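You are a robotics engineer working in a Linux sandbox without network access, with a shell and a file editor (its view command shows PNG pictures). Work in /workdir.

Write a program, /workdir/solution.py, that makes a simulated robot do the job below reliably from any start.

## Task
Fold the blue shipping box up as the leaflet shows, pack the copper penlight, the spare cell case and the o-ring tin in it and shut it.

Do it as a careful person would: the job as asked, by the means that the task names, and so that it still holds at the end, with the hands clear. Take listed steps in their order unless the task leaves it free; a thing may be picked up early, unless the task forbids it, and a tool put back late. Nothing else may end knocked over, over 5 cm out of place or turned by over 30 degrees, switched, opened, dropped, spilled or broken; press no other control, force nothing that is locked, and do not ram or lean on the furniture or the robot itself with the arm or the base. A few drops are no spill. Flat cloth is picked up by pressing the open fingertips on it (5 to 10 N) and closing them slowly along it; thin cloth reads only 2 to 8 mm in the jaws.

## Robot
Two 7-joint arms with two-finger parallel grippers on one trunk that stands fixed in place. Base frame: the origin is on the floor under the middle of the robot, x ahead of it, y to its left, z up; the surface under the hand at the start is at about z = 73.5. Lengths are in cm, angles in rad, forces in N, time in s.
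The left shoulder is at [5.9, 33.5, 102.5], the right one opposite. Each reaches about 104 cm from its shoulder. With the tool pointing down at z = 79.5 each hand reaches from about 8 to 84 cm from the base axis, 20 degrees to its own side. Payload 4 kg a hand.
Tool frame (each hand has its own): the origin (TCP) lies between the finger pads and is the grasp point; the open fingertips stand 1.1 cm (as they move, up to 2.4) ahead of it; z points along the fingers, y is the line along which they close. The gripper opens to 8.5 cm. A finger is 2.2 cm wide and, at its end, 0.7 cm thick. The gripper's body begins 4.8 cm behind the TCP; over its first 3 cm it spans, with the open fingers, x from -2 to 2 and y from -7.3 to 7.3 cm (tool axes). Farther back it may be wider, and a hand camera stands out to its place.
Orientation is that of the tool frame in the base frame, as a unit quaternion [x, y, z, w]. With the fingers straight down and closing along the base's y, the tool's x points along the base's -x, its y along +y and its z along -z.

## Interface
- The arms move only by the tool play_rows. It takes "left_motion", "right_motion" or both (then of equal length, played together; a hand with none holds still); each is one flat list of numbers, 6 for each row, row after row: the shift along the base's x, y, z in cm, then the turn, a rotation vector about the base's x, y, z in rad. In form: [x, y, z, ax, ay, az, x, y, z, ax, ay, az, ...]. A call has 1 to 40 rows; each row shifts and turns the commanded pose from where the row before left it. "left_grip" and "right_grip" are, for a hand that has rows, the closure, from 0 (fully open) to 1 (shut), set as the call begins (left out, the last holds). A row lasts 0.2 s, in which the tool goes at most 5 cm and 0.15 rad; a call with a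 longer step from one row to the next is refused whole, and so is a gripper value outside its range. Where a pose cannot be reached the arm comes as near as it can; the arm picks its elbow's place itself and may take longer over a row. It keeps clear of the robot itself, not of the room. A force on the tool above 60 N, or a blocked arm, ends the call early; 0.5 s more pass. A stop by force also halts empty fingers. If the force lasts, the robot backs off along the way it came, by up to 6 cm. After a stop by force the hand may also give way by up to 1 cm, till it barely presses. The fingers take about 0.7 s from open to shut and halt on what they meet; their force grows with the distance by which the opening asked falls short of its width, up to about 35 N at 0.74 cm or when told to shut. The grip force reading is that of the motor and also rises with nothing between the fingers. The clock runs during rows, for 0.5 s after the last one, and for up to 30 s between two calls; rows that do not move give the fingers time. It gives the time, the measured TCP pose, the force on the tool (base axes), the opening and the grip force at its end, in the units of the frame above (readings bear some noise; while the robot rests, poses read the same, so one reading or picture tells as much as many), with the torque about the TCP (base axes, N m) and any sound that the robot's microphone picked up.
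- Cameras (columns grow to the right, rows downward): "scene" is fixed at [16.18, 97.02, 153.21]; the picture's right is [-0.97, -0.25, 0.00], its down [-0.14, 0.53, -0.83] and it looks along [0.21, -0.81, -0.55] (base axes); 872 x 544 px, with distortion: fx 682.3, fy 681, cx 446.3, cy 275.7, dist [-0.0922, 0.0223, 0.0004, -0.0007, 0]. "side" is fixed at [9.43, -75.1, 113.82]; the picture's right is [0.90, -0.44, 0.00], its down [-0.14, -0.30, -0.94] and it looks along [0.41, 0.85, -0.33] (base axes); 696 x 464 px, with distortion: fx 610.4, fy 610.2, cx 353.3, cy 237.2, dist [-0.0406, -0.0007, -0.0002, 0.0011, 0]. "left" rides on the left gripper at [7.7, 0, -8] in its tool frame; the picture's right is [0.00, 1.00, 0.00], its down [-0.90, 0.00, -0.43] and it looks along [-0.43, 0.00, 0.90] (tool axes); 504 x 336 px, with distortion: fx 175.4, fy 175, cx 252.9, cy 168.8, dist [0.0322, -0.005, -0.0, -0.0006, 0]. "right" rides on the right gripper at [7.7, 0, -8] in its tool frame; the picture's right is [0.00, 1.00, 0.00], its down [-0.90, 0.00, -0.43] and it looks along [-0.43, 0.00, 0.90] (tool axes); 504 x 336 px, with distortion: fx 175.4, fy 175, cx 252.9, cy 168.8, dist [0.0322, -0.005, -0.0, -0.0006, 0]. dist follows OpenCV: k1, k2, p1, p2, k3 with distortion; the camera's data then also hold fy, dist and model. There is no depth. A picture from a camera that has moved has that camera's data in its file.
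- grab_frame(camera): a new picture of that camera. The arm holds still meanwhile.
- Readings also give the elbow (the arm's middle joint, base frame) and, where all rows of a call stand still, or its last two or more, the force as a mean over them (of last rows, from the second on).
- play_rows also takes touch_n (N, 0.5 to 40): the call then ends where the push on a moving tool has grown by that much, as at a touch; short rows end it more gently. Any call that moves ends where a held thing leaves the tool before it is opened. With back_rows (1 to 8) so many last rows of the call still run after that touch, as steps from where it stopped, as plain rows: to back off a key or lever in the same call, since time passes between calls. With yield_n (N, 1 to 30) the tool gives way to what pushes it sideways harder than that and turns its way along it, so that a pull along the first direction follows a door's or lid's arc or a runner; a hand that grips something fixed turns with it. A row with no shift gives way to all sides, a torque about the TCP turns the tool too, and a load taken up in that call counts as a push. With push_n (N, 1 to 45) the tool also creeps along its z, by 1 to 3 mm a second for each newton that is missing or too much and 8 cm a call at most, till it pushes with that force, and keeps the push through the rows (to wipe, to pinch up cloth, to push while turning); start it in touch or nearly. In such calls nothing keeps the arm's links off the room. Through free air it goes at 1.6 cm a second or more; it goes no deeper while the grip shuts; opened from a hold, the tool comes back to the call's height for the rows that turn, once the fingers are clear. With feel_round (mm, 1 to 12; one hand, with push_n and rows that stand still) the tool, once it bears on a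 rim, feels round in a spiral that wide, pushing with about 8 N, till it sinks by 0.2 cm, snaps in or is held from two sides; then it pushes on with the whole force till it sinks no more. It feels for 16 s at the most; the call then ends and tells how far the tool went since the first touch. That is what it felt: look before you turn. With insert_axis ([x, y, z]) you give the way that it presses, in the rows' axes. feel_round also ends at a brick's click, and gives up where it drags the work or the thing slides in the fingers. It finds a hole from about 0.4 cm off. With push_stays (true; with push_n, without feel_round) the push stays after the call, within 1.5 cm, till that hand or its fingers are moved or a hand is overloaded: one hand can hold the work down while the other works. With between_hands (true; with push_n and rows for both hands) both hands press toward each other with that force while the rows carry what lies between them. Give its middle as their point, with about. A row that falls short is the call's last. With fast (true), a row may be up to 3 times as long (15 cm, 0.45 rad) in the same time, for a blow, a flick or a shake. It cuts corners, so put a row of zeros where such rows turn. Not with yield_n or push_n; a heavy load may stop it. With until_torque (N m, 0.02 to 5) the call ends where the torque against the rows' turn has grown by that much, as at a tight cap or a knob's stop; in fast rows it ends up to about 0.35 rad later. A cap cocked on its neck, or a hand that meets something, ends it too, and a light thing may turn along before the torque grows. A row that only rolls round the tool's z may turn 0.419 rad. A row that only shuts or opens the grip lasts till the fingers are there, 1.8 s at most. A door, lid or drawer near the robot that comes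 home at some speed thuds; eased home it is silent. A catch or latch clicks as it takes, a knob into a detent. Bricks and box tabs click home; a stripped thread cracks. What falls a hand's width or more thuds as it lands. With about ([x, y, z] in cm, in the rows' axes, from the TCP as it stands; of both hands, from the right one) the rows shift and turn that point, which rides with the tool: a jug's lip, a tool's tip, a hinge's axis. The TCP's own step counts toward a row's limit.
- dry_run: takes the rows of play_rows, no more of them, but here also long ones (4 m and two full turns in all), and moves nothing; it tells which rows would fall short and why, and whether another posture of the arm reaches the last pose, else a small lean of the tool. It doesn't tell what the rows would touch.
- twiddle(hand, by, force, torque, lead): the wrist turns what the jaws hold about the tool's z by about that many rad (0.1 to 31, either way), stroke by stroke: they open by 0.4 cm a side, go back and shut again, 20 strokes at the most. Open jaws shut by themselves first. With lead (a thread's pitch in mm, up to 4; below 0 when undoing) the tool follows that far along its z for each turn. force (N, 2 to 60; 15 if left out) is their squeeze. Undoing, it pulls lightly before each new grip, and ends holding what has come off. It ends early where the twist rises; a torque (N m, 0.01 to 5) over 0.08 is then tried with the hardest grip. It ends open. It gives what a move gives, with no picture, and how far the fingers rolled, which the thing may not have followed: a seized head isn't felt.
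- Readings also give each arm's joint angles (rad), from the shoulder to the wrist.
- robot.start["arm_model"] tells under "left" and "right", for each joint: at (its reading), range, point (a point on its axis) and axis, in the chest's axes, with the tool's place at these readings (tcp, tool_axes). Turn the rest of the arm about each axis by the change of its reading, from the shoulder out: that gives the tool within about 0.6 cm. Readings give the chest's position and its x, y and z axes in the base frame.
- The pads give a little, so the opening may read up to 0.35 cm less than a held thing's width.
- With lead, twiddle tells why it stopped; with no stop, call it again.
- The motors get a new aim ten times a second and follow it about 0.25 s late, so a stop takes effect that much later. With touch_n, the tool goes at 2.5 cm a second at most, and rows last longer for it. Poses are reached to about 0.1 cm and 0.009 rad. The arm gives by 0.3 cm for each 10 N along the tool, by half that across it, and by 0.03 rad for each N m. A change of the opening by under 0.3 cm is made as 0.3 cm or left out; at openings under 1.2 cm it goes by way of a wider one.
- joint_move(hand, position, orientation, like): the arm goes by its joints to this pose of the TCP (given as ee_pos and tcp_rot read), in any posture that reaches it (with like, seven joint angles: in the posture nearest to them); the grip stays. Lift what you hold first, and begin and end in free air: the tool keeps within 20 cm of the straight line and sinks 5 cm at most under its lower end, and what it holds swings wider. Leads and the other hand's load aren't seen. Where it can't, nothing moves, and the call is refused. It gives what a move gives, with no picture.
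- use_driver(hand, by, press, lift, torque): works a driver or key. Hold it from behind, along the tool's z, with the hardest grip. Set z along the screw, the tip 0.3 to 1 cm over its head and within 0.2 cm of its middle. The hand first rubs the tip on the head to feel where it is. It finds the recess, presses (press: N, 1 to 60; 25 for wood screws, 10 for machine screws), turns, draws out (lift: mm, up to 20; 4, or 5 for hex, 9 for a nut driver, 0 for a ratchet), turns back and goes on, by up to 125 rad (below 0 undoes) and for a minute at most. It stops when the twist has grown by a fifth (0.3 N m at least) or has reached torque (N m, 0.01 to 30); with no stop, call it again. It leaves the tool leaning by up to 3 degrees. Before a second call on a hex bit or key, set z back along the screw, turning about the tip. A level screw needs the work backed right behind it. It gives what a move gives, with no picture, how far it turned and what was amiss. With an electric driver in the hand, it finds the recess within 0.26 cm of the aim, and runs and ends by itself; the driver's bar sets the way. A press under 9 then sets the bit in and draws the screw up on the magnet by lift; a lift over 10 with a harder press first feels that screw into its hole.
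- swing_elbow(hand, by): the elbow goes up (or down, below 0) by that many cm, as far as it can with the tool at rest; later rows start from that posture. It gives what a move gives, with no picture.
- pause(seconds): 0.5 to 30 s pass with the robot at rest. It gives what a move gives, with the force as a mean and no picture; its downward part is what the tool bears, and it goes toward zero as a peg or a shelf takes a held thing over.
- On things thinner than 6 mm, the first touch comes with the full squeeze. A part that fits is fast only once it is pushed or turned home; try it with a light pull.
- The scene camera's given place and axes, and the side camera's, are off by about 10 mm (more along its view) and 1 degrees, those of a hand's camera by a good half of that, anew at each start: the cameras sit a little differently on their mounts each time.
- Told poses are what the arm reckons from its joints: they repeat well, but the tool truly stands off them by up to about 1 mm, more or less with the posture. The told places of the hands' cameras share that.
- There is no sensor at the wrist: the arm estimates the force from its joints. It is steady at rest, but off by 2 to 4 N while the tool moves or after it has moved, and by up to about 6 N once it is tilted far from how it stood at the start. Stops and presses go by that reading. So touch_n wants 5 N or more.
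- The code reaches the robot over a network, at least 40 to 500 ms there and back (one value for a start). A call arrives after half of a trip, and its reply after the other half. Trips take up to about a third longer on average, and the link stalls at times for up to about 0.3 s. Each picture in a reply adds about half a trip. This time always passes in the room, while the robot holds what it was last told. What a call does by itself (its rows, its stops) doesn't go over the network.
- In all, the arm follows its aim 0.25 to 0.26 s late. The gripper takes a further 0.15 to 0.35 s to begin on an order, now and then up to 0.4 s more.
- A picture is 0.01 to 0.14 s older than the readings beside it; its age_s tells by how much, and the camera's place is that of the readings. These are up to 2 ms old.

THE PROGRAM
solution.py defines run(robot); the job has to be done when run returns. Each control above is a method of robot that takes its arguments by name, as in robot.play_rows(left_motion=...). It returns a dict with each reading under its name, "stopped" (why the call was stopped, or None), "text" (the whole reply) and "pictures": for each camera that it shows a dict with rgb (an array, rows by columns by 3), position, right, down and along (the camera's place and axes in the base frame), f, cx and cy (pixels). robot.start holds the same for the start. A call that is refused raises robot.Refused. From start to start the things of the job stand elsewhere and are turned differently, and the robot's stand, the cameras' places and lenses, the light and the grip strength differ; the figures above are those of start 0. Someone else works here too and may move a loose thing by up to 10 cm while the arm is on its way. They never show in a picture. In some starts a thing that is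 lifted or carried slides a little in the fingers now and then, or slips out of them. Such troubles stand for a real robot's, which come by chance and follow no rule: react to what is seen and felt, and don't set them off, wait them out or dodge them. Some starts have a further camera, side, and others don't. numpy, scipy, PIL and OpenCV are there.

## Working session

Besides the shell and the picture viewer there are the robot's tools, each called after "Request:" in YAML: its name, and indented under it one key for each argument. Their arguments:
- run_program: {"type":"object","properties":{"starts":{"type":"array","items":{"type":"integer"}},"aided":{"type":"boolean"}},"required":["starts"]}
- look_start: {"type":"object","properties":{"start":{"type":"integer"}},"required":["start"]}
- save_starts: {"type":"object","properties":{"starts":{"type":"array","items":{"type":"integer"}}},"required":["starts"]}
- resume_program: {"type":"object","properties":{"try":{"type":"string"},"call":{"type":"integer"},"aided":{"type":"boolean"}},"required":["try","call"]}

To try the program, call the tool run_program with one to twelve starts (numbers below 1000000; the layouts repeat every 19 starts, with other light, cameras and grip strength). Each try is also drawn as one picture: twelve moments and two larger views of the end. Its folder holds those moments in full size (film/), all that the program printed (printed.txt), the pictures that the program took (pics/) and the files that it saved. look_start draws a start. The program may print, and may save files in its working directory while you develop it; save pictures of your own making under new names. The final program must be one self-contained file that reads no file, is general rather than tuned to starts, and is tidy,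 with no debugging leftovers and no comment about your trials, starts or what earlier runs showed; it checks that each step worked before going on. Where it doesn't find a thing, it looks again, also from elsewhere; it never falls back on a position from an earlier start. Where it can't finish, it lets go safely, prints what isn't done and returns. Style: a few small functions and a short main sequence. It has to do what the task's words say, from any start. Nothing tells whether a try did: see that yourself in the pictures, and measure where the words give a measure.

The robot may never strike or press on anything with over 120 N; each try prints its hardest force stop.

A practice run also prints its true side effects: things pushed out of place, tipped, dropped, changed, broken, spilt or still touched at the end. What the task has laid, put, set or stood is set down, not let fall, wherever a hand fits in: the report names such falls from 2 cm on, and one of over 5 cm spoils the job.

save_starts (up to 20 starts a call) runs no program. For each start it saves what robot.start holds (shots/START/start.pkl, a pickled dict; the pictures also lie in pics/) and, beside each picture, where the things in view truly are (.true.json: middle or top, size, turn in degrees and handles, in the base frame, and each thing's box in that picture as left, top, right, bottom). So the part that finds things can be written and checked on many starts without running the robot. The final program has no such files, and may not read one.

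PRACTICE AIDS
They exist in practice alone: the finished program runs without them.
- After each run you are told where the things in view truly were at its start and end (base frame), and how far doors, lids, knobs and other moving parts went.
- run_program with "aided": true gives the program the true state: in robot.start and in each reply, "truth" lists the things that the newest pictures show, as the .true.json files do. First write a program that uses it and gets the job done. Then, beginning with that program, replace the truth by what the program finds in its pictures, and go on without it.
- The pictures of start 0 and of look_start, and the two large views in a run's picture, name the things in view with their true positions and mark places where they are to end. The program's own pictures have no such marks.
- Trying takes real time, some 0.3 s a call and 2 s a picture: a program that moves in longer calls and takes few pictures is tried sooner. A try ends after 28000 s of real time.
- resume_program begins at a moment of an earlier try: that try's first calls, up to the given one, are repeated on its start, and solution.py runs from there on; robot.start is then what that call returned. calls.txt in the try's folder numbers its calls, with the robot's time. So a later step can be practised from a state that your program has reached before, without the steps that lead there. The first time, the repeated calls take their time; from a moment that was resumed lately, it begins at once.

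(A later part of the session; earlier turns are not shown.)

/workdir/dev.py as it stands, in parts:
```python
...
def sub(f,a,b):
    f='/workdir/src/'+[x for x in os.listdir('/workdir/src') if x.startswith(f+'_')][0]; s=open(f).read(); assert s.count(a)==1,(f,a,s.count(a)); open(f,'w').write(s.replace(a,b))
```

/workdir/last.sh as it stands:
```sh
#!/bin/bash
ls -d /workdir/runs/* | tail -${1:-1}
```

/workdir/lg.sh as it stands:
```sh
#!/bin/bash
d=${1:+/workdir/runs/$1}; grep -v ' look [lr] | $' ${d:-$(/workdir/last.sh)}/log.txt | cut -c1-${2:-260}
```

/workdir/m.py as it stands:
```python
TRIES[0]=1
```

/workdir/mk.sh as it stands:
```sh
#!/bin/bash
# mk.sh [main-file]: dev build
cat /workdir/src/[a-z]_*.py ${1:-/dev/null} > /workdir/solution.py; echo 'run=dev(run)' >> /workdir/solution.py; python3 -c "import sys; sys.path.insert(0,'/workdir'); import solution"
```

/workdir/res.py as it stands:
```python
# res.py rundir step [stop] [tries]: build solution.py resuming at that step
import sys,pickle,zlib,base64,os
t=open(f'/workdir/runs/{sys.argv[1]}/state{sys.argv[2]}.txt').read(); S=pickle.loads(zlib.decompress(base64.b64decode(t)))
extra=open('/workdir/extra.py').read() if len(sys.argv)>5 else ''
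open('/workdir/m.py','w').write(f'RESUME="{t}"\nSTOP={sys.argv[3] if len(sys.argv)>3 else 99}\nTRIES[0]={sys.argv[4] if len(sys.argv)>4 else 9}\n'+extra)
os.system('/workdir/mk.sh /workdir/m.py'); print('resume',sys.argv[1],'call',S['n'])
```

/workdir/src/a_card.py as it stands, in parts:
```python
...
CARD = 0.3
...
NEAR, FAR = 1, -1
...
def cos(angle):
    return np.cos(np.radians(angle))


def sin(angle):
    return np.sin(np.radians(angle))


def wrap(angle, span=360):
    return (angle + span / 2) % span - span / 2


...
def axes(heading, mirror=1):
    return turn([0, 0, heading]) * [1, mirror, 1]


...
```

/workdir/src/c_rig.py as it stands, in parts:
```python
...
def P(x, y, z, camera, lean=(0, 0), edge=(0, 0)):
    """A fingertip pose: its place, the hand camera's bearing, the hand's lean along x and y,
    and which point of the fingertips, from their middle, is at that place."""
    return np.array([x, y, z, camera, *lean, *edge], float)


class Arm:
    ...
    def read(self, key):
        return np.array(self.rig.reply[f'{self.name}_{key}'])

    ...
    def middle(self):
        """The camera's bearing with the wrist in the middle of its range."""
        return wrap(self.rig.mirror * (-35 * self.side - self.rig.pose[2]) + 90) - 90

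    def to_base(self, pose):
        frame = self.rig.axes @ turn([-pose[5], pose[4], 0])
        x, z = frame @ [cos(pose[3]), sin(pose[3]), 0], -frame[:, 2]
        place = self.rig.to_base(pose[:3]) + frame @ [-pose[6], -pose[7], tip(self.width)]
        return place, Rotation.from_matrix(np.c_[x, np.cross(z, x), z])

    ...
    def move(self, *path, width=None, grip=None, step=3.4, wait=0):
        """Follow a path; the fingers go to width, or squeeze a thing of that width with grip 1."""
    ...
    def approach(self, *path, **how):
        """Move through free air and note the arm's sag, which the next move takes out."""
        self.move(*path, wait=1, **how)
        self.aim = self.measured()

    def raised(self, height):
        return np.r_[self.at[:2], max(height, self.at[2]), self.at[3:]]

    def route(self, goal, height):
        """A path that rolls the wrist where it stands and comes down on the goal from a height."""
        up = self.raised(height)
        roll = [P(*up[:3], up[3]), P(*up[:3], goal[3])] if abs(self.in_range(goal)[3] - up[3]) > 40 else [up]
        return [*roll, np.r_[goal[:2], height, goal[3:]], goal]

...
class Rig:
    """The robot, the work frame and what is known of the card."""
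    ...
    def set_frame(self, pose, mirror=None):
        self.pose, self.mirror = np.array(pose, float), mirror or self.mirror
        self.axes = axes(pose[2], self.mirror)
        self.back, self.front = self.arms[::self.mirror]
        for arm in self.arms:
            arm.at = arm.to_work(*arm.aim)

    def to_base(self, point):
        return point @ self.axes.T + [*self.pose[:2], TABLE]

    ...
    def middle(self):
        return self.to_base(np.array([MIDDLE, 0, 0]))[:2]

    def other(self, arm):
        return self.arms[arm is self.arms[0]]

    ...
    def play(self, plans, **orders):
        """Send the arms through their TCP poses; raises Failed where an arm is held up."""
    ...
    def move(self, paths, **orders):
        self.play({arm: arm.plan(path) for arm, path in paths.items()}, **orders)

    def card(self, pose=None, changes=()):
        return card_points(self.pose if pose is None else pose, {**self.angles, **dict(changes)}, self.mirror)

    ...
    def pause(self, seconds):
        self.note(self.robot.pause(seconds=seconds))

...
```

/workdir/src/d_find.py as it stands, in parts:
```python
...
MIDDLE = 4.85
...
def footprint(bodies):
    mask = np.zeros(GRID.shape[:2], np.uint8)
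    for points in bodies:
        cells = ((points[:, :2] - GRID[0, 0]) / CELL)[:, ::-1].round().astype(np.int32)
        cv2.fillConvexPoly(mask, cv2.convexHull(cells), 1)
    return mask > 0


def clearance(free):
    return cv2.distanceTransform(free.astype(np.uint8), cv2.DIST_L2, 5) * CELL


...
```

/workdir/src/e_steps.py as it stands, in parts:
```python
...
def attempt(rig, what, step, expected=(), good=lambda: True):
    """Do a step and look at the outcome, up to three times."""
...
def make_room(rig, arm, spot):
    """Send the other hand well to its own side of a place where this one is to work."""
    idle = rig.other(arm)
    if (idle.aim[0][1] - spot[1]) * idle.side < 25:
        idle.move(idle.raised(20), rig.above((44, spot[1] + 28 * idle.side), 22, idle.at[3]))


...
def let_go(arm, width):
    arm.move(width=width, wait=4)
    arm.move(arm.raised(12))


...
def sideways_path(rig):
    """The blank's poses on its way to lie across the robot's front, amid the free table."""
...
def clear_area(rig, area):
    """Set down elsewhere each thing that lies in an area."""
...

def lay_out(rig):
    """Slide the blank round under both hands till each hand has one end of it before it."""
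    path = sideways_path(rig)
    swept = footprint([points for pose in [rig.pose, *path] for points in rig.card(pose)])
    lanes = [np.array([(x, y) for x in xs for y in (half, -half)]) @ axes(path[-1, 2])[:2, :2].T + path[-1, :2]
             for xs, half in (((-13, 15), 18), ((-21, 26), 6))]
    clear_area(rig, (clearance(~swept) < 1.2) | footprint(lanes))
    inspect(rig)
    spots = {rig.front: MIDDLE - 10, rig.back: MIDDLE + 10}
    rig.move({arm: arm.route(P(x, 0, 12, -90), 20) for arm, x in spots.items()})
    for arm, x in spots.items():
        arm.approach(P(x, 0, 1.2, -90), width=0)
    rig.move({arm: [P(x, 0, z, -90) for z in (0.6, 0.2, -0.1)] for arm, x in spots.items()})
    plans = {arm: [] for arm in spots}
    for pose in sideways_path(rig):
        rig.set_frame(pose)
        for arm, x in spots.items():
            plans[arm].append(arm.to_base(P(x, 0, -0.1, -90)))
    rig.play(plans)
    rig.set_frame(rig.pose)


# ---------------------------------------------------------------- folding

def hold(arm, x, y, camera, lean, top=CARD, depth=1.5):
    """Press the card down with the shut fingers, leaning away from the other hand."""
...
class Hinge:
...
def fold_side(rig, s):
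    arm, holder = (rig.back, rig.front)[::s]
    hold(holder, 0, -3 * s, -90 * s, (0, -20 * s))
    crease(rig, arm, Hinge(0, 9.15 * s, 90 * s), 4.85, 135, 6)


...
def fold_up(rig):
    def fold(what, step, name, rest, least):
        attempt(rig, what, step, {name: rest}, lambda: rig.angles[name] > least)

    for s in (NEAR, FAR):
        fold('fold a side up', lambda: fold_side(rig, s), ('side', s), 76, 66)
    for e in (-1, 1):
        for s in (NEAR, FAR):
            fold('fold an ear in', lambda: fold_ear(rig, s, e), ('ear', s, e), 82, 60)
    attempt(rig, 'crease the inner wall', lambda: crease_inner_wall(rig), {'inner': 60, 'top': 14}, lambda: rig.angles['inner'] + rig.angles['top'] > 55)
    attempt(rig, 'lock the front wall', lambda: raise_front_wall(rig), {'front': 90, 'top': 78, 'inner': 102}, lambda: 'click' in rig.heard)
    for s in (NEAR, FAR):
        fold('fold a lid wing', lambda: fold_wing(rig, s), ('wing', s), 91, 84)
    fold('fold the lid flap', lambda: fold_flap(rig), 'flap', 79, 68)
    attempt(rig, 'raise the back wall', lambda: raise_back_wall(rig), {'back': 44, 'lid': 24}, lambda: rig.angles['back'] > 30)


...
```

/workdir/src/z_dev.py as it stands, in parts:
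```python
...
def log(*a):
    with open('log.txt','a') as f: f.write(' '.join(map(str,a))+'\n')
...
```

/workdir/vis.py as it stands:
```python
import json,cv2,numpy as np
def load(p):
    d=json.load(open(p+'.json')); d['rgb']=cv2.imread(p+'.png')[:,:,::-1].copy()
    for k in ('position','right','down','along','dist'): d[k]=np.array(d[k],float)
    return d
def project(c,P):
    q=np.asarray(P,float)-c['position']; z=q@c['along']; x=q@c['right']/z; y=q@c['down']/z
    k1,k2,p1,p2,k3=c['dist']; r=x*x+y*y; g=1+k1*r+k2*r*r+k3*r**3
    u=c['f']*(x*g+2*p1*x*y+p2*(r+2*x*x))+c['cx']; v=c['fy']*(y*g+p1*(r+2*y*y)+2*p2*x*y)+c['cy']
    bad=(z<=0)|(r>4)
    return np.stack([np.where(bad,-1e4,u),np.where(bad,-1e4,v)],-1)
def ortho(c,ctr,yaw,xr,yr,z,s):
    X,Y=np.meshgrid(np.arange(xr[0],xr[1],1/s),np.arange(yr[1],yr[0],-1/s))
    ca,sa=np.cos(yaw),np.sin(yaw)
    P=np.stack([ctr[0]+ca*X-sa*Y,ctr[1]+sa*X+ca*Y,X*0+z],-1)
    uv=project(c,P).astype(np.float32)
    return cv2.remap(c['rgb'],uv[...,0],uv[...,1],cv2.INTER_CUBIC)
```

```bash
cd /workdir && python3 - <<'EOF'
from dev import *
s=open('src/e_steps.py').read()
a=s.index("    spots = {rig.front: MIDDLE - 10"); b=s.index("    rig.play(plans)")
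s=s[:a]+'''    aside = 6 * np.sign(cos(rig.pose[2]))
    spots = {rig.front: (MIDDLE - 9, -aside), rig.back: (MIDDLE + 10, aside)}
    rig.move({arm: arm.route(P(*spot, 12, -90), 20) for arm, spot in spots.items()})
    for arm, spot in spots.items():
        arm.approach(P(*spot, 1.2, -90), width=0)
    rig.move({arm: [P(*spot, z, -90) for z in (0.6, 0.2, -0.15)] for arm, spot in spots.items()})
    plans = {arm: [] for arm in spots}
    for pose in sideways_path(rig):
        rig.set_frame(pose)
        for arm, spot in spots.items():
            plans[arm].append(arm.to_base(P(*spot, -0.15, -90)))
'''+s[b:]
open('src/e_steps.py','w').write(s)
EOF
./mk.sh m.py
```

```text
(no output)
```

Request:
run_program:
  starts: [26]
  aided: true

```text
start 26: the program ran to its end; ended at 95 s after 43 calls; force stops 0; side effects: none; picture: runs/038_start26/film.png
truly, at the start (base frame, cm): blue shipping box middle [44.4, -1.7, 73.6], turned -91.0 degrees; copper penlight middle [54.6, 16.9, 74.5], turned 6.0 degrees; blue shipping box inside top [44.5, -1.7, 73.8], turned -91.0 degrees; spare cell case middle [58.6, -24.8, 74.4], turned -50.0 degrees; o-ring tin middle [32.0, -28.5, 74.4], turned -46.0 degrees; lamp thumb nut middle [46.5, -55.0, 82.3], turned -90.0 degrees; burnt board middle [55.5, -41.5, 74.9], turned -90.0 degrees; ribbed parts rest middle [45.0, -41.5, 74.1], turned -90.0 degrees; front frame middle [46.5, -60.0, 81.1], turned -90.0 degrees; cover pane middle [46.5, -60.0, 80.4], turned -90.0 degrees; reflector block middle [46.5, -60.0, 79.2], turned -90.0 degrees; spacer plate middle [46.5, -60.0, 78.0], turned -90.0 degrees; new board middle [46.5, -60.0, 77.5], turned -90.0 degrees; blue shipping box left side middle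 [44.6, 9.9, 73.6], turned to 0.0 degrees (shut 90.0, open 0.0); blue shipping box left back ear middle [53.1, 9.7, 73.6], turned to 0.0 degrees (shut 90.0, open 0.0); blue shipping box right back ear middle [52.6, -13.4, 73.6], turned to 0.0 degrees (shut 90.0, open 0.0)
truly, at the end (base frame, cm): blue shipping box middle [43.8, -2.7, 73.7], turned -140.0 degrees; copper penlight middle [59.9, 17.8, 74.5], turned 36.0 degrees; blue shipping box inside top [43.9, -2.8, 73.8], turned -140.0 degrees; spare cell case middle [62.9, -29.4, 74.4], turned -49.0 degrees; o-ring tin middle [32.0, -28.5, 74.4], turned -46.0 degrees; blue shipping box right lid wing middle [46.6, -22.4, 73.7], turned to 0.0 degrees (shut 90.0, open 0.0); blue shipping box left front ear middle [47.0, 11.4, 73.7], turned to 0.1 degrees (shut 90.0, open 0.0); blue shipping box right back ear middle [40.4, -16.7, 73.7], turned to 0.0 degrees (shut 90.0, open 0.0); blue shipping box front wall middle [38.3, 3.9, 73.7], turned to 0.0 degrees (shut 90.0, open 0.0); blue shipping box wall top middle [36.5, 6.0, 73.7], turned to -0.0 degrees (shut 90.0, open 0.0); blue shipping box inner wall middle [34.8, 8.0, 73.7], turned to -0.0 degrees (shut 90.0, open 0.0); blue shipping box left side middle [52.7, 4.7, 73.7], turned to 0.1 degrees (shut 90.0, open 0.0); blue shipping box lid middle [54.4, -15.5, 73.7], turned to -0.0 degrees (shut 90.0, open 0.0); blue shipping box back wall middle [49.3, -9.3, 73.7], turned to 0.0 degrees (shut 90.0, open 0.0); blue shipping box right side middle [34.9, -10.1, 73.7], turned to -0.0 degrees (shut 90.0, open 0.0); blue shipping box lid flap middle [59.3, -21.3, 73.7], turned to 0.5 degrees (shut 90.0, open 0.0)
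truly, parts that move: blue shipping box left side turns from 90 (shut) to 0 (open) degrees: 0 at the start, 0 to 0.1 on the way, 0.1 at the end; blue shipping box left back ear turns from 90 (shut) to 0 (open) degrees: 0 at the start, 0 to 0.1 on the way, 0.1 at the end; blue shipping box right back ear turns from 90 (shut) to 0 (open) degrees: 0 at the start, 0 to 0.1 on the way, 0 at the end; blue shipping box left front ear turns from 90 (shut) to 0 (open) degrees: -0 at the start, -0 to 0.1 on the way, 0.1 at the end; blue shipping box right side turns from 90 (shut) to 0 (open) degrees: 0 at the start, -0.1 to 0 on the way, -0 at the end; blue shipping box right front ear turns from 90 (shut) to 0 (open) degrees: -0 at the start, -0 to 0.2 on the way, 0.2 at the end; blue shipping box front wall turns from 90 (shut) to 0 (open) degrees: -0 at the start, -0 to -0 on the way, 0 at the end; blue shipping box left lid wing turns from 90 (shut) to 0 (open) degrees: 0 at the start, 0 to 0 on the way, 0 at the end
```

```bash
cd /workdir; ./lg.sh | tail -n +36 | head -130
```

```text
[37] 81s lay_out f:-4.14,-6.00,1.16 F 0,0,-0 w0.0 | 
[38] 83s lay_out b:14.89,6.06,1.20 F 1,4,-2 w0.0 | 
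[39] 85s lay_out f:-4.12,-5.98,0.22 F -0,0,7 w0.0 b:14.87,5.98,0.23 F -3,2,5 w0.0 | 
[40] 91s lay_out f:-4.23,-5.95,0.20 F -1,2,8 w0.0 b:14.88,5.63,0.25 F 4,-2,8 w0.0 | box 1.3,0.2 -40
[41] 94s stand_back f:-10.22,-0.07,20.08 F 1,-1,-1 w0.0 b:19.80,-0.05,20.01 F -0,0,-0 w0.0 | 
   fit 43.63,-2.87,-49.94  met 0.99
   err -0.02,-0.24 -0.1
PRINT lay the blank out: not yet
Traceback (most recent call last):
  File "solution.py", line 993, in wrapped
    try: main(SPY[0])
         ~~~~^^^^^^^^
  File "solution.py", line 911, in run
    attempt(rig, 'lay the blank out', lambda: lay_out(rig), good=lambda: abs(wrap(rig.pose[2] - 90, 180)) < 8)
    ~~~~~~~^^^^^^^^^^^^^^^^^^^^^^^^^^^^^^^^^^^^^^^^^^^^^^^^^^^^^^^^^^^^^^^^^^^^^^^^^^^^^^^^^^^^^^^^^^^^^^^^^^^
  File "solution.py", line 1017, in attempt
    return _attempt(rig,what,counted,*a,**k)
  File "solution.py", line 523, in attempt
    step()
    ~~~~^^
  File "solution.py", line 1015, in counted
    if n[0]>TRIES[0]: raise SystemError('no more tries')
                      ^^^^^^^^^^^^^^^^^^^^^^^^^^^^^^^^^^
SystemError: no more tries
```

```bash
cd /workdir && ls $(./last.sh)/film; python3 - <<'EOF'
from PIL import Image
import glob
fs=sorted(glob.glob('/workdir/runs/038_start26/film/*'))
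ims=[Image.open(f) for f in fs[-5:-1]]
W=Image.new('RGB',(1500,340))
for i,m in enumerate(ims): W.paste(m.crop((220,140,595,480)),(i*375,0))
W.save('/tmp/m.png')
EOF
```

```text
00_0s.png
01_18s.png
02_28s.png
03_36s.png
04_42s.png
05_47s.png
06_61s.png
07_68s.png
08_73s.png
09_79s.png
10_91s.png
11_95s.png
```

View /tmp/m.png

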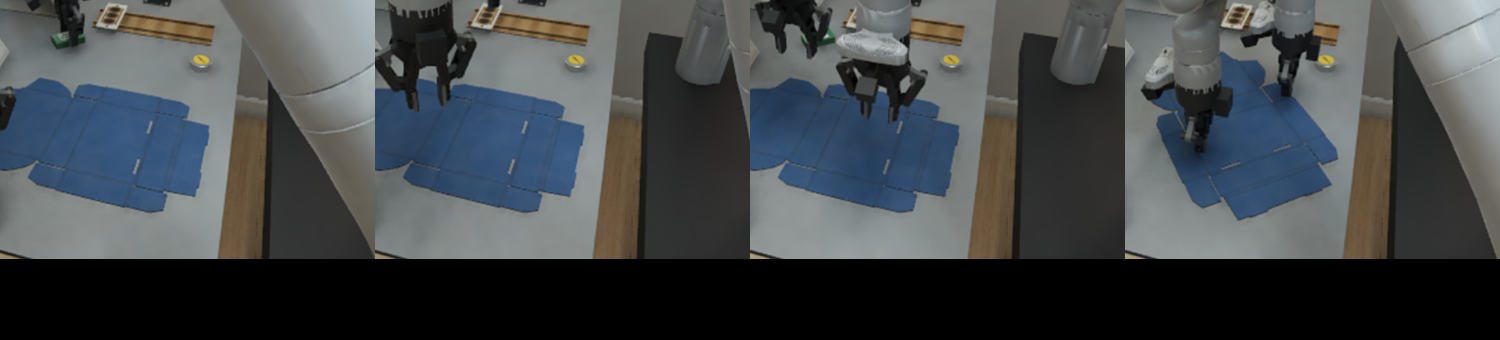

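```bash
cd /workdir && cat > m.py <<'EOF'
def run(robot):
    rig=Rig(robot)
    for a in rig.arms: a.width=0
    rig.set_frame((44.4,-1.7,-1),-1)
    spots={rig.front:(-4,-6),rig.back:(15,6)}
    for d,n,z in (((-3,0,0),12,-.15),((-2,0,0),2,-.15),((0,0,-15),12,-.15),((0,0,-15),3,-.15),((0,0,-15),12,-.7),((0,0,-15),3,-.7),((0,0,-15),30,-.15)):
        rig.move({arm:[arm.raised(1.2),P(*spot,1.2,-90),P(*spot,.3,-90),P(*spot,z,-90)] for arm,spot in spots.items()})
        plans={arm:[] for arm in spots}; s=np.r_[rig.middle(),rig.pose[2]]
        for q in np.linspace(s,s+d,n+1)[1:]:
            rig.set_frame(q-MIDDLE*np.array([cos(q[2]),sin(q[2]),0]))
            for arm,spot in spots.items(): plans[arm].append(arm.to_base(P(*spot,z,-90)))
        log('--',d,n,z); robot.shown.pop('box',0); rig.play(plans); rig.pause(1)
        b=robot.T['box']; rig.set_frame([*b['centre'][:2],b['yaw']+90])
EOF
./mk.sh m.py
```

```text
(no output)
```

Request:
resume_program:
  try: "038_start26"
  call: 38
  aided: true

```text
start 26: the program ran to its end; ended at 133 s after 21 calls; force stops 0; side effects: box is still touched; box lid is still touched; picture: runs/039_start26/film.png
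truly, at the start (base frame, cm): blue shipping box middle [44.4, -1.7, 73.6], turned -91.0 degrees; copper penlight middle [54.6, 16.9, 74.5], turned 6.0 degrees; blue shipping box inside top [44.5, -1.7, 73.8], turned -91.0 degrees; spare cell case middle [58.6, -24.8, 74.4], turned -50.0 degrees; o-ring tin middle [32.0, -28.5, 74.4], turned -46.0 degrees; lamp thumb nut middle [46.5, -55.0, 82.3], turned -90.0 degrees; burnt board middle [55.5, -41.5, 74.9], turned -90.0 degrees; ribbed parts rest middle [45.0, -41.5, 74.1], turned -90.0 degrees; front frame middle [46.5, -60.0, 81.1], turned -90.0 degrees; cover pane middle [46.5, -60.0, 80.4], turned -90.0 degrees; reflector block middle [46.5, -60.0, 79.2], turned -90.0 degrees; spacer plate middle [46.5, -60.0, 78.0], turned -90.0 degrees; new board middle [46.5, -60.0, 77.5], turned -90.0 degrees; blue shipping box left side middle [44.6, 9.9, 73.6], turned to 0.0 degrees (shut 90.0, open 0.0); blue shipping box left back ear middle [53.1, 9.7, 73.6], turned to 0.0 degrees (shut 90.0, open 0.0); blue shipping box right back ear middle [52.6, -13.4, 73.6], turned to 0.0 degrees (shut 90.0, open 0.0)
truly, at the end (base frame, cm): blue shipping box middle [42.8, 0.8, 73.6], turned -121.0 degrees; copper penlight middle [59.9, 17.8, 74.5], turned 36.0 degrees; blue shipping box inside top [43.0, 0.7, 73.8], turned -121.0 degrees; spare cell case middle [62.9, -29.4, 74.4], turned -49.0 degrees; o-ring tin middle [32.0, -28.5, 74.4], turned -46.0 degrees; blue shipping box right lid wing middle [52.0, -16.8, 73.7], turned to 0.3 degrees (shut 90.0, open 0.0); blue shipping box left side middle [48.7, 10.7, 73.7], turned to 0.2 degrees (shut 90.0, open 0.0); blue shipping box right back ear middle [44.2, -13.5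, 73.7], turned to 0.2 degrees (shut 90.0, open 0.0); blue shipping box left front ear middle [41.2, 15.2, 73.7], turned to 0.0 degrees (shut 90.0, open 0.0); blue shipping box lid middle [57.1, -7.7, 73.6], turned to 0.0 degrees (shut 90.0, open 0.0); blue shipping box back wall middle [50.2, -3.6, 73.6], turned to -0.0 degrees (shut 90.0, open 0.0); blue shipping box front wall middle [35.4, 5.2, 73.7], turned to 0.0 degrees (shut 90.0, open 0.0); blue shipping box wall top middle [33.1, 6.6, 73.7], turned to -0.0 degrees (shut 90.0, open 0.0); blue shipping box left back ear middle [56.0, 6.3, 73.7], turned to 0.1 degrees (shut 90.0, open 0.0); blue shipping box lid flap middle [63.6, -11.6, 73.7], turned to 0.3 degrees (shut 90.0, open 0.0); blue shipping box inner wall middle [30.8, 8.0, 73.7], turned to -0.0 degrees (shut 90.0, open 0.0)
truly, parts that move: blue shipping box left side turns from 90 (shut) to 0 (open) degrees: 0 at the start, 0 to 0.2 on the way, 0.2 at the end; blue shipping box left back ear turns from 90 (shut) to 0 (open) degrees: 0 at the start, 0 to 0.1 on the way, 0.1 at the end; blue shipping box right back ear turns from 90 (shut) to 0 (open) degrees: 0 at the start, 0 to 0.2 on the way, 0.2 at the end; blue shipping box left front ear turns from 90 (shut) to 0 (open) degrees: -0 at the start, -0 to -0 on the way, 0 at the end; blue shipping box right side turns from 90 (shut) to 0 (open) degrees: 0 at the start, 0 to 0 on the way, 0 at the end; blue shipping box right front ear turns from 90 (shut) to 0 (open) degrees: -0 at the start, -0 to -0 on the way, -0 at the end; blue shipping box front wall turns from 90 (shut) to 0 (open) degrees: -0 at the start, -0 to -0 on the way, 0 at the end; blue shipping box left lid wing turns from 90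 (shut) to 0 (open) degrees: 0 at the start, 0 to 0 on the way, 0 at the end
```

```bash
cd /workdir; ./lg.sh | head -130
```

```text
[1] 85s run f:-3.91,-6.03,0.22 F -1,-0,9 w0.0 b:15.09,5.93,0.24 F -1,2,2 w0.0 | box 0.0,0.0 -0
-- (-3, 0, 0) 12 -0.15
[2] 88s run f:-3.64,-5.95,0.22 F 4,0,7 w0.0 b:15.36,5.94,0.24 F 2,2,5 w0.0 | box 1.2,-0.0 -0
[3] 90s run (oth 4,0,7) | 
[4] 92s run f:-3.93,-6.00,0.22 F -0,-1,8 w0.0 b:15.03,5.93,0.24 F -2,1,5 w0.0 | box -0.1,0.0 -0
-- (-2, 0, 0) 2 -0.15
[5] 94s run f:-3.54,-5.99,0.22 F 4,1,6 w0.0 b:15.37,5.95,0.25 F 2,1,4 w0.0 | box 0.9,-0.0 -0
[6] 96s run (oth 4,1,6) | 
[7] 97s run f:-3.97,-5.98,0.22 F -1,-1,10 w0.0 b:14.98,5.99,0.25 F -2,3,7 w0.0 | box 0.0,0.0 -0
-- (0, 0, -15) 12 -0.15
[8] 101s run f:-3.98,-5.71,0.22 F 1,3,8 w0.0 b:15.21,5.67,0.26 F 3,-1,5 w0.0 | box 0.2,0.7 -9
[9] 103s run (oth 1,3,8) | 
[10] 105s run f:-3.91,-6.02,0.19 F 0,-1,9 w0.0 b:15.02,5.92,0.25 F -3,3,5 w0.0 | box -0.0,-0.1 -0
-- (0, 0, -15) 3 -0.15
[11] 106s run f:-4.03,-5.75,0.21 F -1,4,9 w0.0 b:15.17,5.65,0.26 F 3,-0,5 w0.0 | box 0.1,0.6 -9
[12] 108s run (oth -1,4,9) | 
[13] 110s run f:-3.94,-6.10,0.20 F -1,-2,19 w0.0 b:15.01,6.00,0.22 F -4,6,16 w0.0 | box -0.0,-0.1 1
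-- (0, 0, -15) 12 -0.7
[14] 114s run f:-4.02,-5.39,0.20 F -4,9,20 w0.0 b:15.41,5.34,0.25 F 5,-5,11 w0.0 | box 0.2,0.7 -10
[15] 116s run (oth -4,8,20) (oth 5,-4,12) | 
[16] 118s run f:-4.04,-6.02,0.18 F -3,-2,19 w0.0 b:14.99,5.90,0.23 F -2,5,16 w0.0 | box 0.0,0.0 1
-- (0, 0, -15) 3 -0.7
[17] 120s run f:-4.04,-5.45,0.18 F -5,6,20 w0.0 b:15.33,5.36,0.23 F 3,-4,9 w0.0 | box 0.1,0.7 -8
[18] 122s run (oth -5,6,20) (oth 3,-4,9) | 
[19] 124s run f:-4.01,-6.00,0.24 F 1,-0,8 w0.0 b:14.93,5.94,0.24 F -1,4,7 w0.0 | box 0.0,0.0 -0
-- (0, 0, -15) 30 -0.15
[20] 131s run f:-3.99,-5.75,0.20 F -2,3,9 w0.0 b:15.10,5.69,0.23 F 4,-1,7 w0.0 | box 0.1,0.8 -9
[21] 132s run (oth -2,3,9) (oth 4,-1,6) | 
```

```bash
cd /workdir && python3 - <<'EOF'
from dev import *
s=open('src/e_steps.py').read()
a=s.index("def lay_out(rig):"); b=s.index("# ---------------------------------------------------------------- folding")
s=s[:a]+'''def make_space(rig):
    """Clear the table where the blank will sweep and where the fingers work round it."""
    path = sideways_path(rig)
    swept = footprint([points for pose in [rig.pose, *path] for points in rig.card(pose)])
    lanes = [np.array([(x, y) for x in xs for y in ys]) @ axes(pose[2], rig.mirror)[:2, :2].T + pose[:2]
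             for pose, xs, ys in ((rig.pose, (-4, 4), (-18, 0)), (path[-1], (-13, 15), (-18, 18)), (path[-1], (-21, 26), (-6, 6)))]
    clear_area(rig, (clearance(~swept) < 1.2) | footprint(lanes))


def side_arm(rig, s):
    """The arm that works on a side wall."""
    return rig.front if (cos(rig.pose[2]) > -0.15) == (s == FAR) else rig.back


def lay_out(rig):
    """Turn the blank by its standing side till each hand has one end of it before it."""
    def grip(z):
        return P(0, -9.3, z, 0 if arm is rig.front else 180)

    arm, path = side_arm(rig, FAR), sideways_path(rig)
    make_room(rig, arm, path[-1])
    arm.approach(*arm.route(grip(7), 10), width=4.5)
    arm.move(grip(2.2))
    arm.move(width=CARD, grip=1, wait=4)
    plan = []
    for pose in path:
        rig.set_frame(pose)
        plan.append(arm.to_base(grip(2.35)))
    rig.play({arm: plan})
    rig.set_frame(rig.pose)
    let_go(arm, 4.5)


'''+s[b:]
open('src/e_steps.py','w').write(s)
sub('e','''    arm, holder = (rig.back, rig.front)[::s]
    hold(holder, 0, -3 * s, -90 * s, (0, -20 * s))
''','''    arm = side_arm(rig, s)
    holder = rig.other(arm)
    camera = holder.middle() + np.clip(wrap(-90 * s - holder.middle()), -145, 145)
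    hold(holder, 0, -3 * s, camera, (0, -20 * s))
''')
sub('e','''    for s in (NEAR, FAR):
        fold('fold a side up', lambda: fold_side(rig, s), ('side', s), 76, 66)
''','''    fold('fold a side up', lambda: fold_side(rig, FAR), ('side', FAR), 76, 66)
    attempt(rig, 'turn the blank', lambda: lay_out(rig), good=lambda: abs(wrap(rig.pose[2] - 90, 180)) < 8)
    fold('fold a side up', lambda: fold_side(rig, NEAR), ('side', NEAR), 76, 66)
''')
sub('e',"    attempt(rig, 'lay the blank out', lambda: lay_out(rig), good=lambda: abs(wrap(rig.pose[2] - 90, 180)) < 8)\n","    attempt(rig, 'make space', lambda: make_space(rig))\n")
EOF
python3 res.py 038_start26 1 99 1
python3 - <<'EOF'
import pickle,zlib,base64,re,numpy as np
m=open('/workdir/m.py').read(); t=re.search('"(.*)"',m)[1]; S=pickle.loads(zlib.decompress(base64.b64decode(t)))
S['places'][0]=np.array([59.7,17.7,125]); S['places'][1]=np.array([62.6,-29.5,40]); S['n']=35; S['widths']=[3.2,4.9]
open('/workdir/m.py','w').write(m.replace(t,base64.b64encode(zlib.compress(pickle.dumps(S))).decode()))
EOF
./mk.sh m.py
```

```text
resume 038_start26 call 10
```

Request:
resume_program:
  try: "038_start26"
  call: 35
  aided: true

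```text
start 26: the program ran to its end; ended at 337 s after 108 calls; force stops 1, the hardest at 60 N; side effects: none; picture: runs/040_start26/film.png
truly, at the start (base frame, cm): blue shipping box middle [44.4, -1.7, 73.6], turned -91.0 degrees; copper penlight middle [54.6, 16.9, 74.5], turned 6.0 degrees; blue shipping box inside top [44.5, -1.7, 73.8], turned -91.0 degrees; spare cell case middle [58.6, -24.8, 74.4], turned -50.0 degrees; o-ring tin middle [32.0, -28.5, 74.4], turned -46.0 degrees; lamp thumb nut middle [46.5, -55.0, 82.3], turned -90.0 degrees; burnt board middle [55.5, -41.5, 74.9], turned -90.0 degrees; ribbed parts rest middle [45.0, -41.5, 74.1], turned -90.0 degrees; front frame middle [46.5, -60.0, 81.1], turned -90.0 degrees; cover pane middle [46.5, -60.0, 80.4], turned -90.0 degrees; reflector block middle [46.5, -60.0, 79.2], turned -90.0 degrees; spacer plate middle [46.5, -60.0, 78.0], turned -90.0 degrees; new board middle [46.5, -60.0, 77.5], turned -90.0 degrees; blue shipping box left side middle [44.6, 9.9, 73.6], turned to 0.0 degrees (shut 90.0, open 0.0); blue shipping box left back ear middle [53.1, 9.7, 73.6], turned to 0.0 degrees (shut 90.0, open 0.0); blue shipping box right back ear middle [52.6, -13.4, 73.6], turned to 0.0 degrees (shut 90.0, open 0.0)
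truly, at the end (base frame, cm): blue shipping box middle [44.8, -1.5, 73.7], turned 180.0 degrees; copper penlight middle [59.9, 17.8, 74.5], turned 36.0 degrees; blue shipping box inside top [44.8, -1.6, 73.8], turned 180.0 degrees; spare cell case middle [62.9, -29.4, 74.4], turned -49.0 degrees; o-ring tin middle [32.0, -28.5, 74.4], turned -46.0 degrees; blue shipping box inner wall middle [44.9, 11.0, 75.9], turned to 68.0 degrees (shut 90.0, open 0.0); blue shipping box right front ear middle [37.7, 4.4, 76.9], turned to 90.6 degrees (shut 90.0, open 0.0); blue shipping box left front ear middle [51.9, 4.3, 76.8], turned to 90.9 degrees (shut 90.0, open 0.0); blue shipping box front wall middle [44.9, 7.1, 73.7], turned to -0.0 degrees (shut 90.0, open 0.0); blue shipping box wall top middle [44.9, 9.9, 73.7], turned to 1.8 degrees (shut 90.0, open 0.0); blue shipping box lid flap middle [44.6, -25.7, 73.7], turned to 0.0 degrees (shut 90.0, open 0.0); blue shipping box lid middle [44.7, -18.1, 73.7], turned to -0.0 degrees (shut 90.0, open 0.0); blue shipping box left side middle [54.6, -1.5, 76.0], turned to 74.1 degrees (shut 90.0, open 0.0); blue shipping box right side middle [34.9, -1.4, 75.9], turned to 70.4 degrees (shut 90.0, open 0.0); blue shipping box left lid wing middle [55.1, -18.4, 73.7], turned to 0.0 degrees (shut 90.0, open 0.0); blue shipping box right lid wing middle [34.2, -18.3, 73.7], turned to 0.2 degrees (shut 90.0, open 0.0)
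truly, parts that move: blue shipping box left side turns from 90 (shut) to 0 (open) degrees: 0 at the start, 0 to 134.8 on the way, 74.1 at the end; blue shipping box left back ear turns from 90 (shut) to 0 (open) degrees: 0 at the start, -1.1 to 160.5 on the way, 89.9 at the end; blue shipping box right back ear turns from 90 (shut) to 0 (open) degrees: 0 at the start, 0 to 161.6 on the way, 91.1 at the end; blue shipping box left front ear turns from 90 (shut) to 0 (open) degrees: -0 at the start, -1.1 to 161.8 on the way, 90.9 at the end; blue shipping box right side turns from 90 (shut) to 0 (open) degrees: 0 at the start, 0 to 128.2 on the way, 70.4 at the end; blue shipping box right front ear turns from 90 (shut) to 0 (open) degrees: -0 at the start, -0 to 160.4 on the way, 90.6 at the end; blue shipping box front wall turns from 90 (shut) to 0 (open) degrees: -0 at the start, -0.1 to 0.5 on the way, -0 at the end; blue shipping box left lid wing turns from 90 (shut) to 0 (open) degrees: 0 at the start, 0 to 0 on the way, 0 at the end
```

```bash
cd /workdir; ./lg.sh | head -150; head -3 $(./last.sh)/calls.txt
```

```text
== step 1 call 35 make space
[36] 76s stand_back f:4.55,-14.96,20.01 F 1,1,0 w3.2 b:5.18,15.01,20.02 F 1,2,-1 w4.9 | box 0.2,-0.1 0
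   fit 44.26,-1.82,-0.96  met 1.00
   err 0.14,-0.12 -0.0
== step 2 call 38 fold a side up
[39] 82s hold b:-0.00,3.06,1.55 F 1,1,-1 w0.0 | 
[40] 84s hold b:-0.04,2.95,0.18 F -7,5,30 w0.0 | 
[41] 90s hover f:-0.02,-14.97,10.07 F 1,1,0 w0.0 (oth -7,5,29) | 
   fit 44.30,-1.99,-0.80  met 0.92
   err 0.10,-0.29 -0.2
[43] 92s lift_edge f:-0.06,-14.94,0.54 F 2,0,-0 w0.0 (oth -7,4,29) | box 0.1,-0.3 0
[44] 94s lift_edge f:0.08,-14.21,-0.07 F 1,-16,6 w0.0 (oth -6,4,29) | 
[45] 96s lift_edge f:0.07,-11.94,4.00 F -2,-14,16 w0.0 (oth -5,6,29) | fS=58
[46] 99s crease f:-0.03,-6.76,2.91 F 1,-2,1 w0.0 (oth -5,5,29) | fS=134
[47] 106s crease (oth -5,5,29) | 
[48] 109s crease f:0.08,-12.88,4.81 F 0,1,-1 w0.0 (oth -5,5,30) | fS=79
[49] 112s stand_back f:4.69,-15.00,19.93 F 1,0,-1 w0.0 b:5.12,15.00,20.03 F 1,1,-1 w0.0 | 
   fit 44.31,-1.83,-0.92 80 met 0.97
   err 0.09,-0.03 -0.1 fS 80/79
== step 3 call 51 turn the blank
[52] 115s make_room b:0.12,27.62,21.97 F 1,4,-3 w0.0 | box 0.1,-0.0 0
[53] 119s lay_out f:0.05,-9.26,6.89 F 2,0,-0 w4.5 | 
[54] 121s lay_out f:-0.00,-9.28,2.26 F 2,1,-1 w4.5 | 
[55] 123s lay_out f:-0.01,-9.33,2.31 F 2,1,0 w0.3 | box 0.2,-0.2 0 fS=90
[56] 129s lay_out f:-0.01,-9.28,2.45 F -0,-1,0 w0.3 | box -0.0,-0.2 -0
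[57] 131s let_go f:-0.04,-9.31,2.50 F -0,-1,0 w4.5 | fS=79
[58] 133s let_go f:-0.01,-9.32,12.14 F 0,-1,0 w4.5 | 
[59] 135s stand_back f:-10.25,0.00,20.13 F -1,-2,-0 w4.5 b:19.87,0.04,19.97 F 2,-0,0 w0.0 | 
   fit 44.06,-1.43,-89.87 83 met 1.00
   err -0.13,-0.14 -0.1 fS 83/79
== step 4 call 61 fold a side up
[62] 141s hold f:-0.05,-2.98,1.59 F 1,-2,0 w0.0 | 
[63] 143s hold f:-0.02,-3.07,0.15 F -5,5,24 w0.0 | 
[64] 150s hover (oth -4,4,24) b:-0.01,15.03,10.00 F 1,-0,-1 w0.0 | 
   fit 44.48,-1.36,-89.95  met 0.93
   err 0.04,0.18 -0.1
[66] 152s lift_edge (oth -4,4,24) b:-0.01,14.89,0.59 F 3,-0,-1 w0.0 | box 0.0,0.2 0
[67] 155s lift_edge (oth -1,-1,22) b:-0.01,13.83,-0.01 F 4,13,3 w0.0 | box 0.1,-0.1 0
[68] 157s lift_edge (oth 1,-4,19) b:0.03,11.81,3.73 F 4,11,10 w0.0 | box 0.1,-0.3 0 nS=52
[69] 159s crease (oth 1,-4,20) b:0.01,6.66,3.06 F 1,2,3 w0.0 | nS=128
[70] 166s crease (oth 1,-4,20) | 
[71] 168s crease (oth 1,-4,20) b:0.06,13.01,4.86 F 3,0,-3 w0.0 | nS=75
[72] 172s stand_back f:-10.12,-0.03,20.08 F 0,-1,-1 w0.0 b:19.86,0.03,20.05 F -0,0,-0 w0.0 | 
   fit 44.58,-1.60,-90.21 84,80 met 0.98
   err -0.10,-0.12 0.2 fS 84/79 nS 80/75
== step 5 call 74 fold an ear in
[75] 180s hold b:9.02,0.03,1.50 F 2,-0,-0 w0.0 | box -0.1,-0.1 -0
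[76] 182s hold b:8.94,0.03,0.19 F 4,6,22 w0.0 | 
[77] 188s hover f:-10.71,12.30,10.13 F 0,-1,-1 w0.0 (oth 4,6,21) | 
   fit 44.91,-1.59,-90.29  met 0.88
   err -0.18,0.21 0.3
[79] 190s fold_ear f:-10.65,12.35,0.89 F 1,-2,0 w0.0 (oth 4,6,21) | box -0.2,0.2 -0
[80] 193s fold_ear f:-5.07,5.36,1.85 F -0,-1,-1 w0.0 (oth 4,6,22) | box -0.2,0.2 -0 tilt1 nS=83 nEf=111
[81] 195s fold_ear f:-1.88,8.08,1.29 F 0,-2,0 w0.0 (oth 4,6,21) | box -0.2,0.2 -0 nS=71 nEf=160
[82] 198s fold_ear (oth 4,6,21) | 
[83] 200s fold_ear f:-7.90,5.84,2.08 F 0,-2,0 w0.0 (oth 4,6,22) | nEf=91
[84] 203s stand_back f:-10.13,0.06,19.96 F 1,-1,-1 w0.0 b:19.87,-0.13,20.07 F 2,0,-2 w0.0 | 
   fit 44.59,-1.67,-90.21 84,77,80 met 0.95
   err -0.17,-0.11 0.2 fS 84/79 nS 77/71 nEf 80/91
== step 6 call 86 fold an ear in
[87] 207s hold b:9.00,0.02,1.47 F -0,-0,-0 w0.0 | box -0.2,-0.1 -0
[88] 209s hold b:8.98,0.02,0.19 F 3,5,20 w0.0 | 
[89] 214s hover f:-10.71,-12.25,9.93 F 1,-1,-0 w0.0 (oth 3,5,20) | 
   fit 44.40,-1.82,-90.15  met 0.95
   err -0.32,-0.30 0.1
[91] 217s fold_ear f:-10.63,-12.31,0.96 F 1,-2,0 w0.0 (oth 3,5,20) | box -0.3,-0.3 -0
[92] 220s fold_ear f:-5.06,-5.40,1.82 F -0,-0,0 w0.0 (oth 3,5,20) | box -0.3,-0.3 -0 tilt1 fS=85 fEf=114
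[93] 222s fold_ear f:-1.87,-8.01,1.30 F 0,-1,0 w0.0 (oth 3,5,20) | box -0.3,-0.3 -0 fS=75 fEf=162
[94] 224s fold_ear (oth 3,5,20) | 
[95] 226s fold_ear f:-7.97,-5.85,1.99 F 2,-1,0 w0.0 (oth 3,5,20) | fEf=91
[96] 229s stand_back f:-10.15,-0.02,20.00 F 1,-1,-0 w0.0 b:19.87,-0.08,20.05 F 2,1,-2 w0.0 | 
   fit 44.63,-1.62,-90.31 79,76,244,80 met 0.96
   err -0.12,-0.07 0.3 fS 79/74 nS 76/71 nEf 244/91 fEf 80/91
== step 7 call 98 fold an ear in
[99] 235s hold f:-9.08,-0.10,1.55 F 1,-2,-1 w0.0 | box -0.1,-0.1 -0
[100] 237s hold f:-8.87,0.03,0.17 F -0,3,20 w0.0 | 
[101] 243s hover (oth 0,3,20) b:10.74,12.27,10.12 F 2,0,-2 w0.0 | 
   fit 44.89,-1.47,-90.22  met 0.73
   err 0.03,0.09 0.2
[103] 246s fold_ear (oth 0,3,20) b:10.66,12.32,0.89 F 1,0,-2 w0.0 | box 0.0,0.1 -0
[104] 249s fold_ear (oth 0,3,20) b:5.05,5.34,1.82 F 3,0,0 w0.0 | box 0.0,0.1 -0 tilt1 nS=83 nEb=111
[105] 251s fold_ear (oth 0,3,20) b:1.83,8.02,1.29 F 2,-0,-0 w0.0 | box 0.0,0.1 -0 nS=71 nEb=162
[106] 254s fold_ear (oth 0,3,20) | 
[107] 256s fold_ear (oth -0,3,21) b:7.84,5.90,2.07 F 1,-1,-0 w0.0 | nEb=91
[108] 259s stand_back f:-10.06,0.08,20.02 F -0,-1,-1 w0.0 b:19.77,-0.07,20.05 F -0,1,-2 w0.0 | 
   fit 44.66,-1.60,-90.14 79,75,821,93,85 met 0.95
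   err -0.10,-0.14 0.1 fS 79/74 nS 75/70 nEf 821/91 fEf 93/91 nEb 85/91
== step 8 call 110 fold an ear in
[111] 263s hold f:-8.97,0.03,1.44 F 0,-1,-0 w0.0 | box -0.1,-0.1 -0
[112] 265s hold f:-9.00,-0.07,0.15 F -2,3,19 w0.0 | 
[113] 270s hover (oth -2,3,20) b:10.64,-12.29,10.00 F 1,-1,-2 w0.0 | 
   fit 44.50,-1.62,-90.26  met 0.89
   err -0.12,-0.30 0.3
[115] 272s fold_ear (oth -1,3,20) b:10.68,-12.29,0.93 F 1,-1,-1 w0.0 | box -0.1,-0.3 -0
[116] 276s fold_ear (oth -2,3,19) b:5.09,-5.37,1.86 F 2,1,-1 w0.0 | box -0.1,-0.3 -0 tilt1 fS=85 fEb=109
[117] 278s fold_ear (oth -1,3,20) b:1.86,-8.09,1.31 F 2,-0,-1 w0.0 | box -0.1,-0.3 -0 fS=75 fEb=160
[118] 280s fold_ear (oth -1,3,20) | 
[119] 282s fold_ear (oth -2,3,20) b:7.88,-5.93,2.07 F 2,1,-2 w0.0 | fEb=90
[120] 285s stand_back f:-10.12,0.09,20.08 F 1,-1,-0 w0.0 b:19.78,-0.17,20.01 F 0,1,-0 w0.0 | 
   fit 44.61,-1.57,-90.21 79,76,814,93,85,110 met 0.94
   err -0.07,-0.19 0.2 fS 79/74 nS 76/70 nEf 814/91 fEf 93/91 nEb 85/91 fEb 110/90
== step 9 call 122 crease the inner wall
[123] 292s hold b:-7.72,-0.15,1.51 F 2,-1,1 w0.0 | 
[124] 293s hold b:-7.75,-0.02,0.19 F 10,4,25 w0.0 | 
[125] 296s hover f:-17.29,0.04,10.06 F 1,-2,-0 w0.0 (oth 10,4,25) | 
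   fit 44.77,-1.75,-90.05  met 0.99
   err -0.35,-0.03 0.0
[127] 299s lift_edge f:-17.20,0.04,0.57 F 1,-2,-0 w0.0 (oth 10,4,25) | box -0.4,-0.0 -0
[128] 301s lift_edge f:-16.52,-0.09,-0.07 F -16,0,5 w0.0 (oth 10,4,25) | 
[129] 303s lift_edge f:-13.45,-0.12,3.91 F -2,-3,1 w0.0 (oth 10,4,25) | TOP=16 IW=56
[130] 306s crease f:-8.52,-0.09,3.70 F -7,-1,7 w0.0 (oth 10,4,24) | IW=120
[131] 312s crease (oth -6,-1,6) (oth 10,4,24) | TOP=14
[132] 314s crease f:-15.36,0.02,5.37 F 0,-2,0 w0.0 (oth 10,4,25) | TOP=2 IW=70
[133] 318s stand_back f:-10.22,-0.10,20.00 F 1,-1,-0 w0.0 b:19.86,0.03,20.05 F 1,0,0 w0.0 | 
   fit 44.66,-1.58,-90.23 79,76,814,92,85,111,185,-117 met 0.93
   err -0.08,-0.14 0.2 fS 79/74 nS 76/70 nEf 814/91 fEf 92/91 nEb 85/91 fEb 111/90 IW 185/70 TOP -117/2
== step 10 call 135 lock the front wall
[136] 326s hold b:4.30,1.13,1.49 F 5,0,-0 w0.0 | box -0.1,-0.1 -0
[137] 328s hold b:4.23,0.91,0.22 F 7,5,32 w0.0 | 
[138] 330s hover f:-12.23,-0.05,10.02 F 1,-1,-0 w0.0 (oth 8,5,32) | 
   fit 44.76,-2.18,-89.74  met 0.76
   err -0.68,-0.04 -0.3
[140] 333s lift_edge f:-12.42,-0.06,4.44 F 0,-1,2 w0.0 !! stopped: stopped in row 4 (left hand): the force on the tool passed its limit at 60 N (the readings are from after the stop); the commanded pose is now the measured one | box -0.7,-0.0 0
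PRINT lock the front wall: stopped in row 4 (left hand): the force on the tool passed its limit at 60 N (the readings are from after the stop); the commanded pose is now the measured one
[141] 336s stand_back f:-10.17,-0.08,19.97 F 0,-2,-0 w0.0 b:19.74,-0.02,19.88 F 1,1,-0 w0.0 | 
   fit 44.68,-1.53,-90.13 79,76,821,93,86,111,76,-2,1 met 0.91
   err -0.03,-0.12 0.1 fS 79/74 nS 76/70 nEf 821/91 fEf 93/91 nEb 86/91 fEb 111/90 IW 76/68 TOP -2/2 FW 1/-0
Traceback (most recent call last):
  File "solution.py", line 1006, in wrapped
    try: main(SPY[0])
         ~~~~^^^^^^^^
  File "solution.py", line 925, in run
    fold_up(rig)
    ~~~~~~~^^^^^
  File "solution.py", line 914, in fold_up
    attempt(rig, 'lock the front wall', lambda: raise_front_wall(rig), {'front': 90, 'top': 78, 'inner': 102}, lambda: 'click' in rig.heard)
    ~~~~~~~^^^^^^^^^^^^^^^^^^^^^^^^^^^^^^^^^^^^^^^^^^^^^^^^^^^^^^^^^^^^^^^^^^^^^^^^^^^^^^^^^^^^^^^^^^^^^^^^^^^^^^^^^^^^^^^^^^^^^^^^^^^^^^^^^
  File "solution.py", line 1030, in attempt
    return _attempt(rig,what,counted,*a,**k)
  File "solution.py", line 523, in attempt
    step()
    ~~~~^^
  File "solution.py", line 1028, in counted
    if n[0]>TRIES[0]: raise SystemError('no more tries')
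                      ^^^^^^^^^^^^^^^^^^^^^^^^^^^^^^^^^^
SystemError: no more tries

1 2.4 s joint_move
2 17.8 s joint_move
3 18.3 s grab_frame
```

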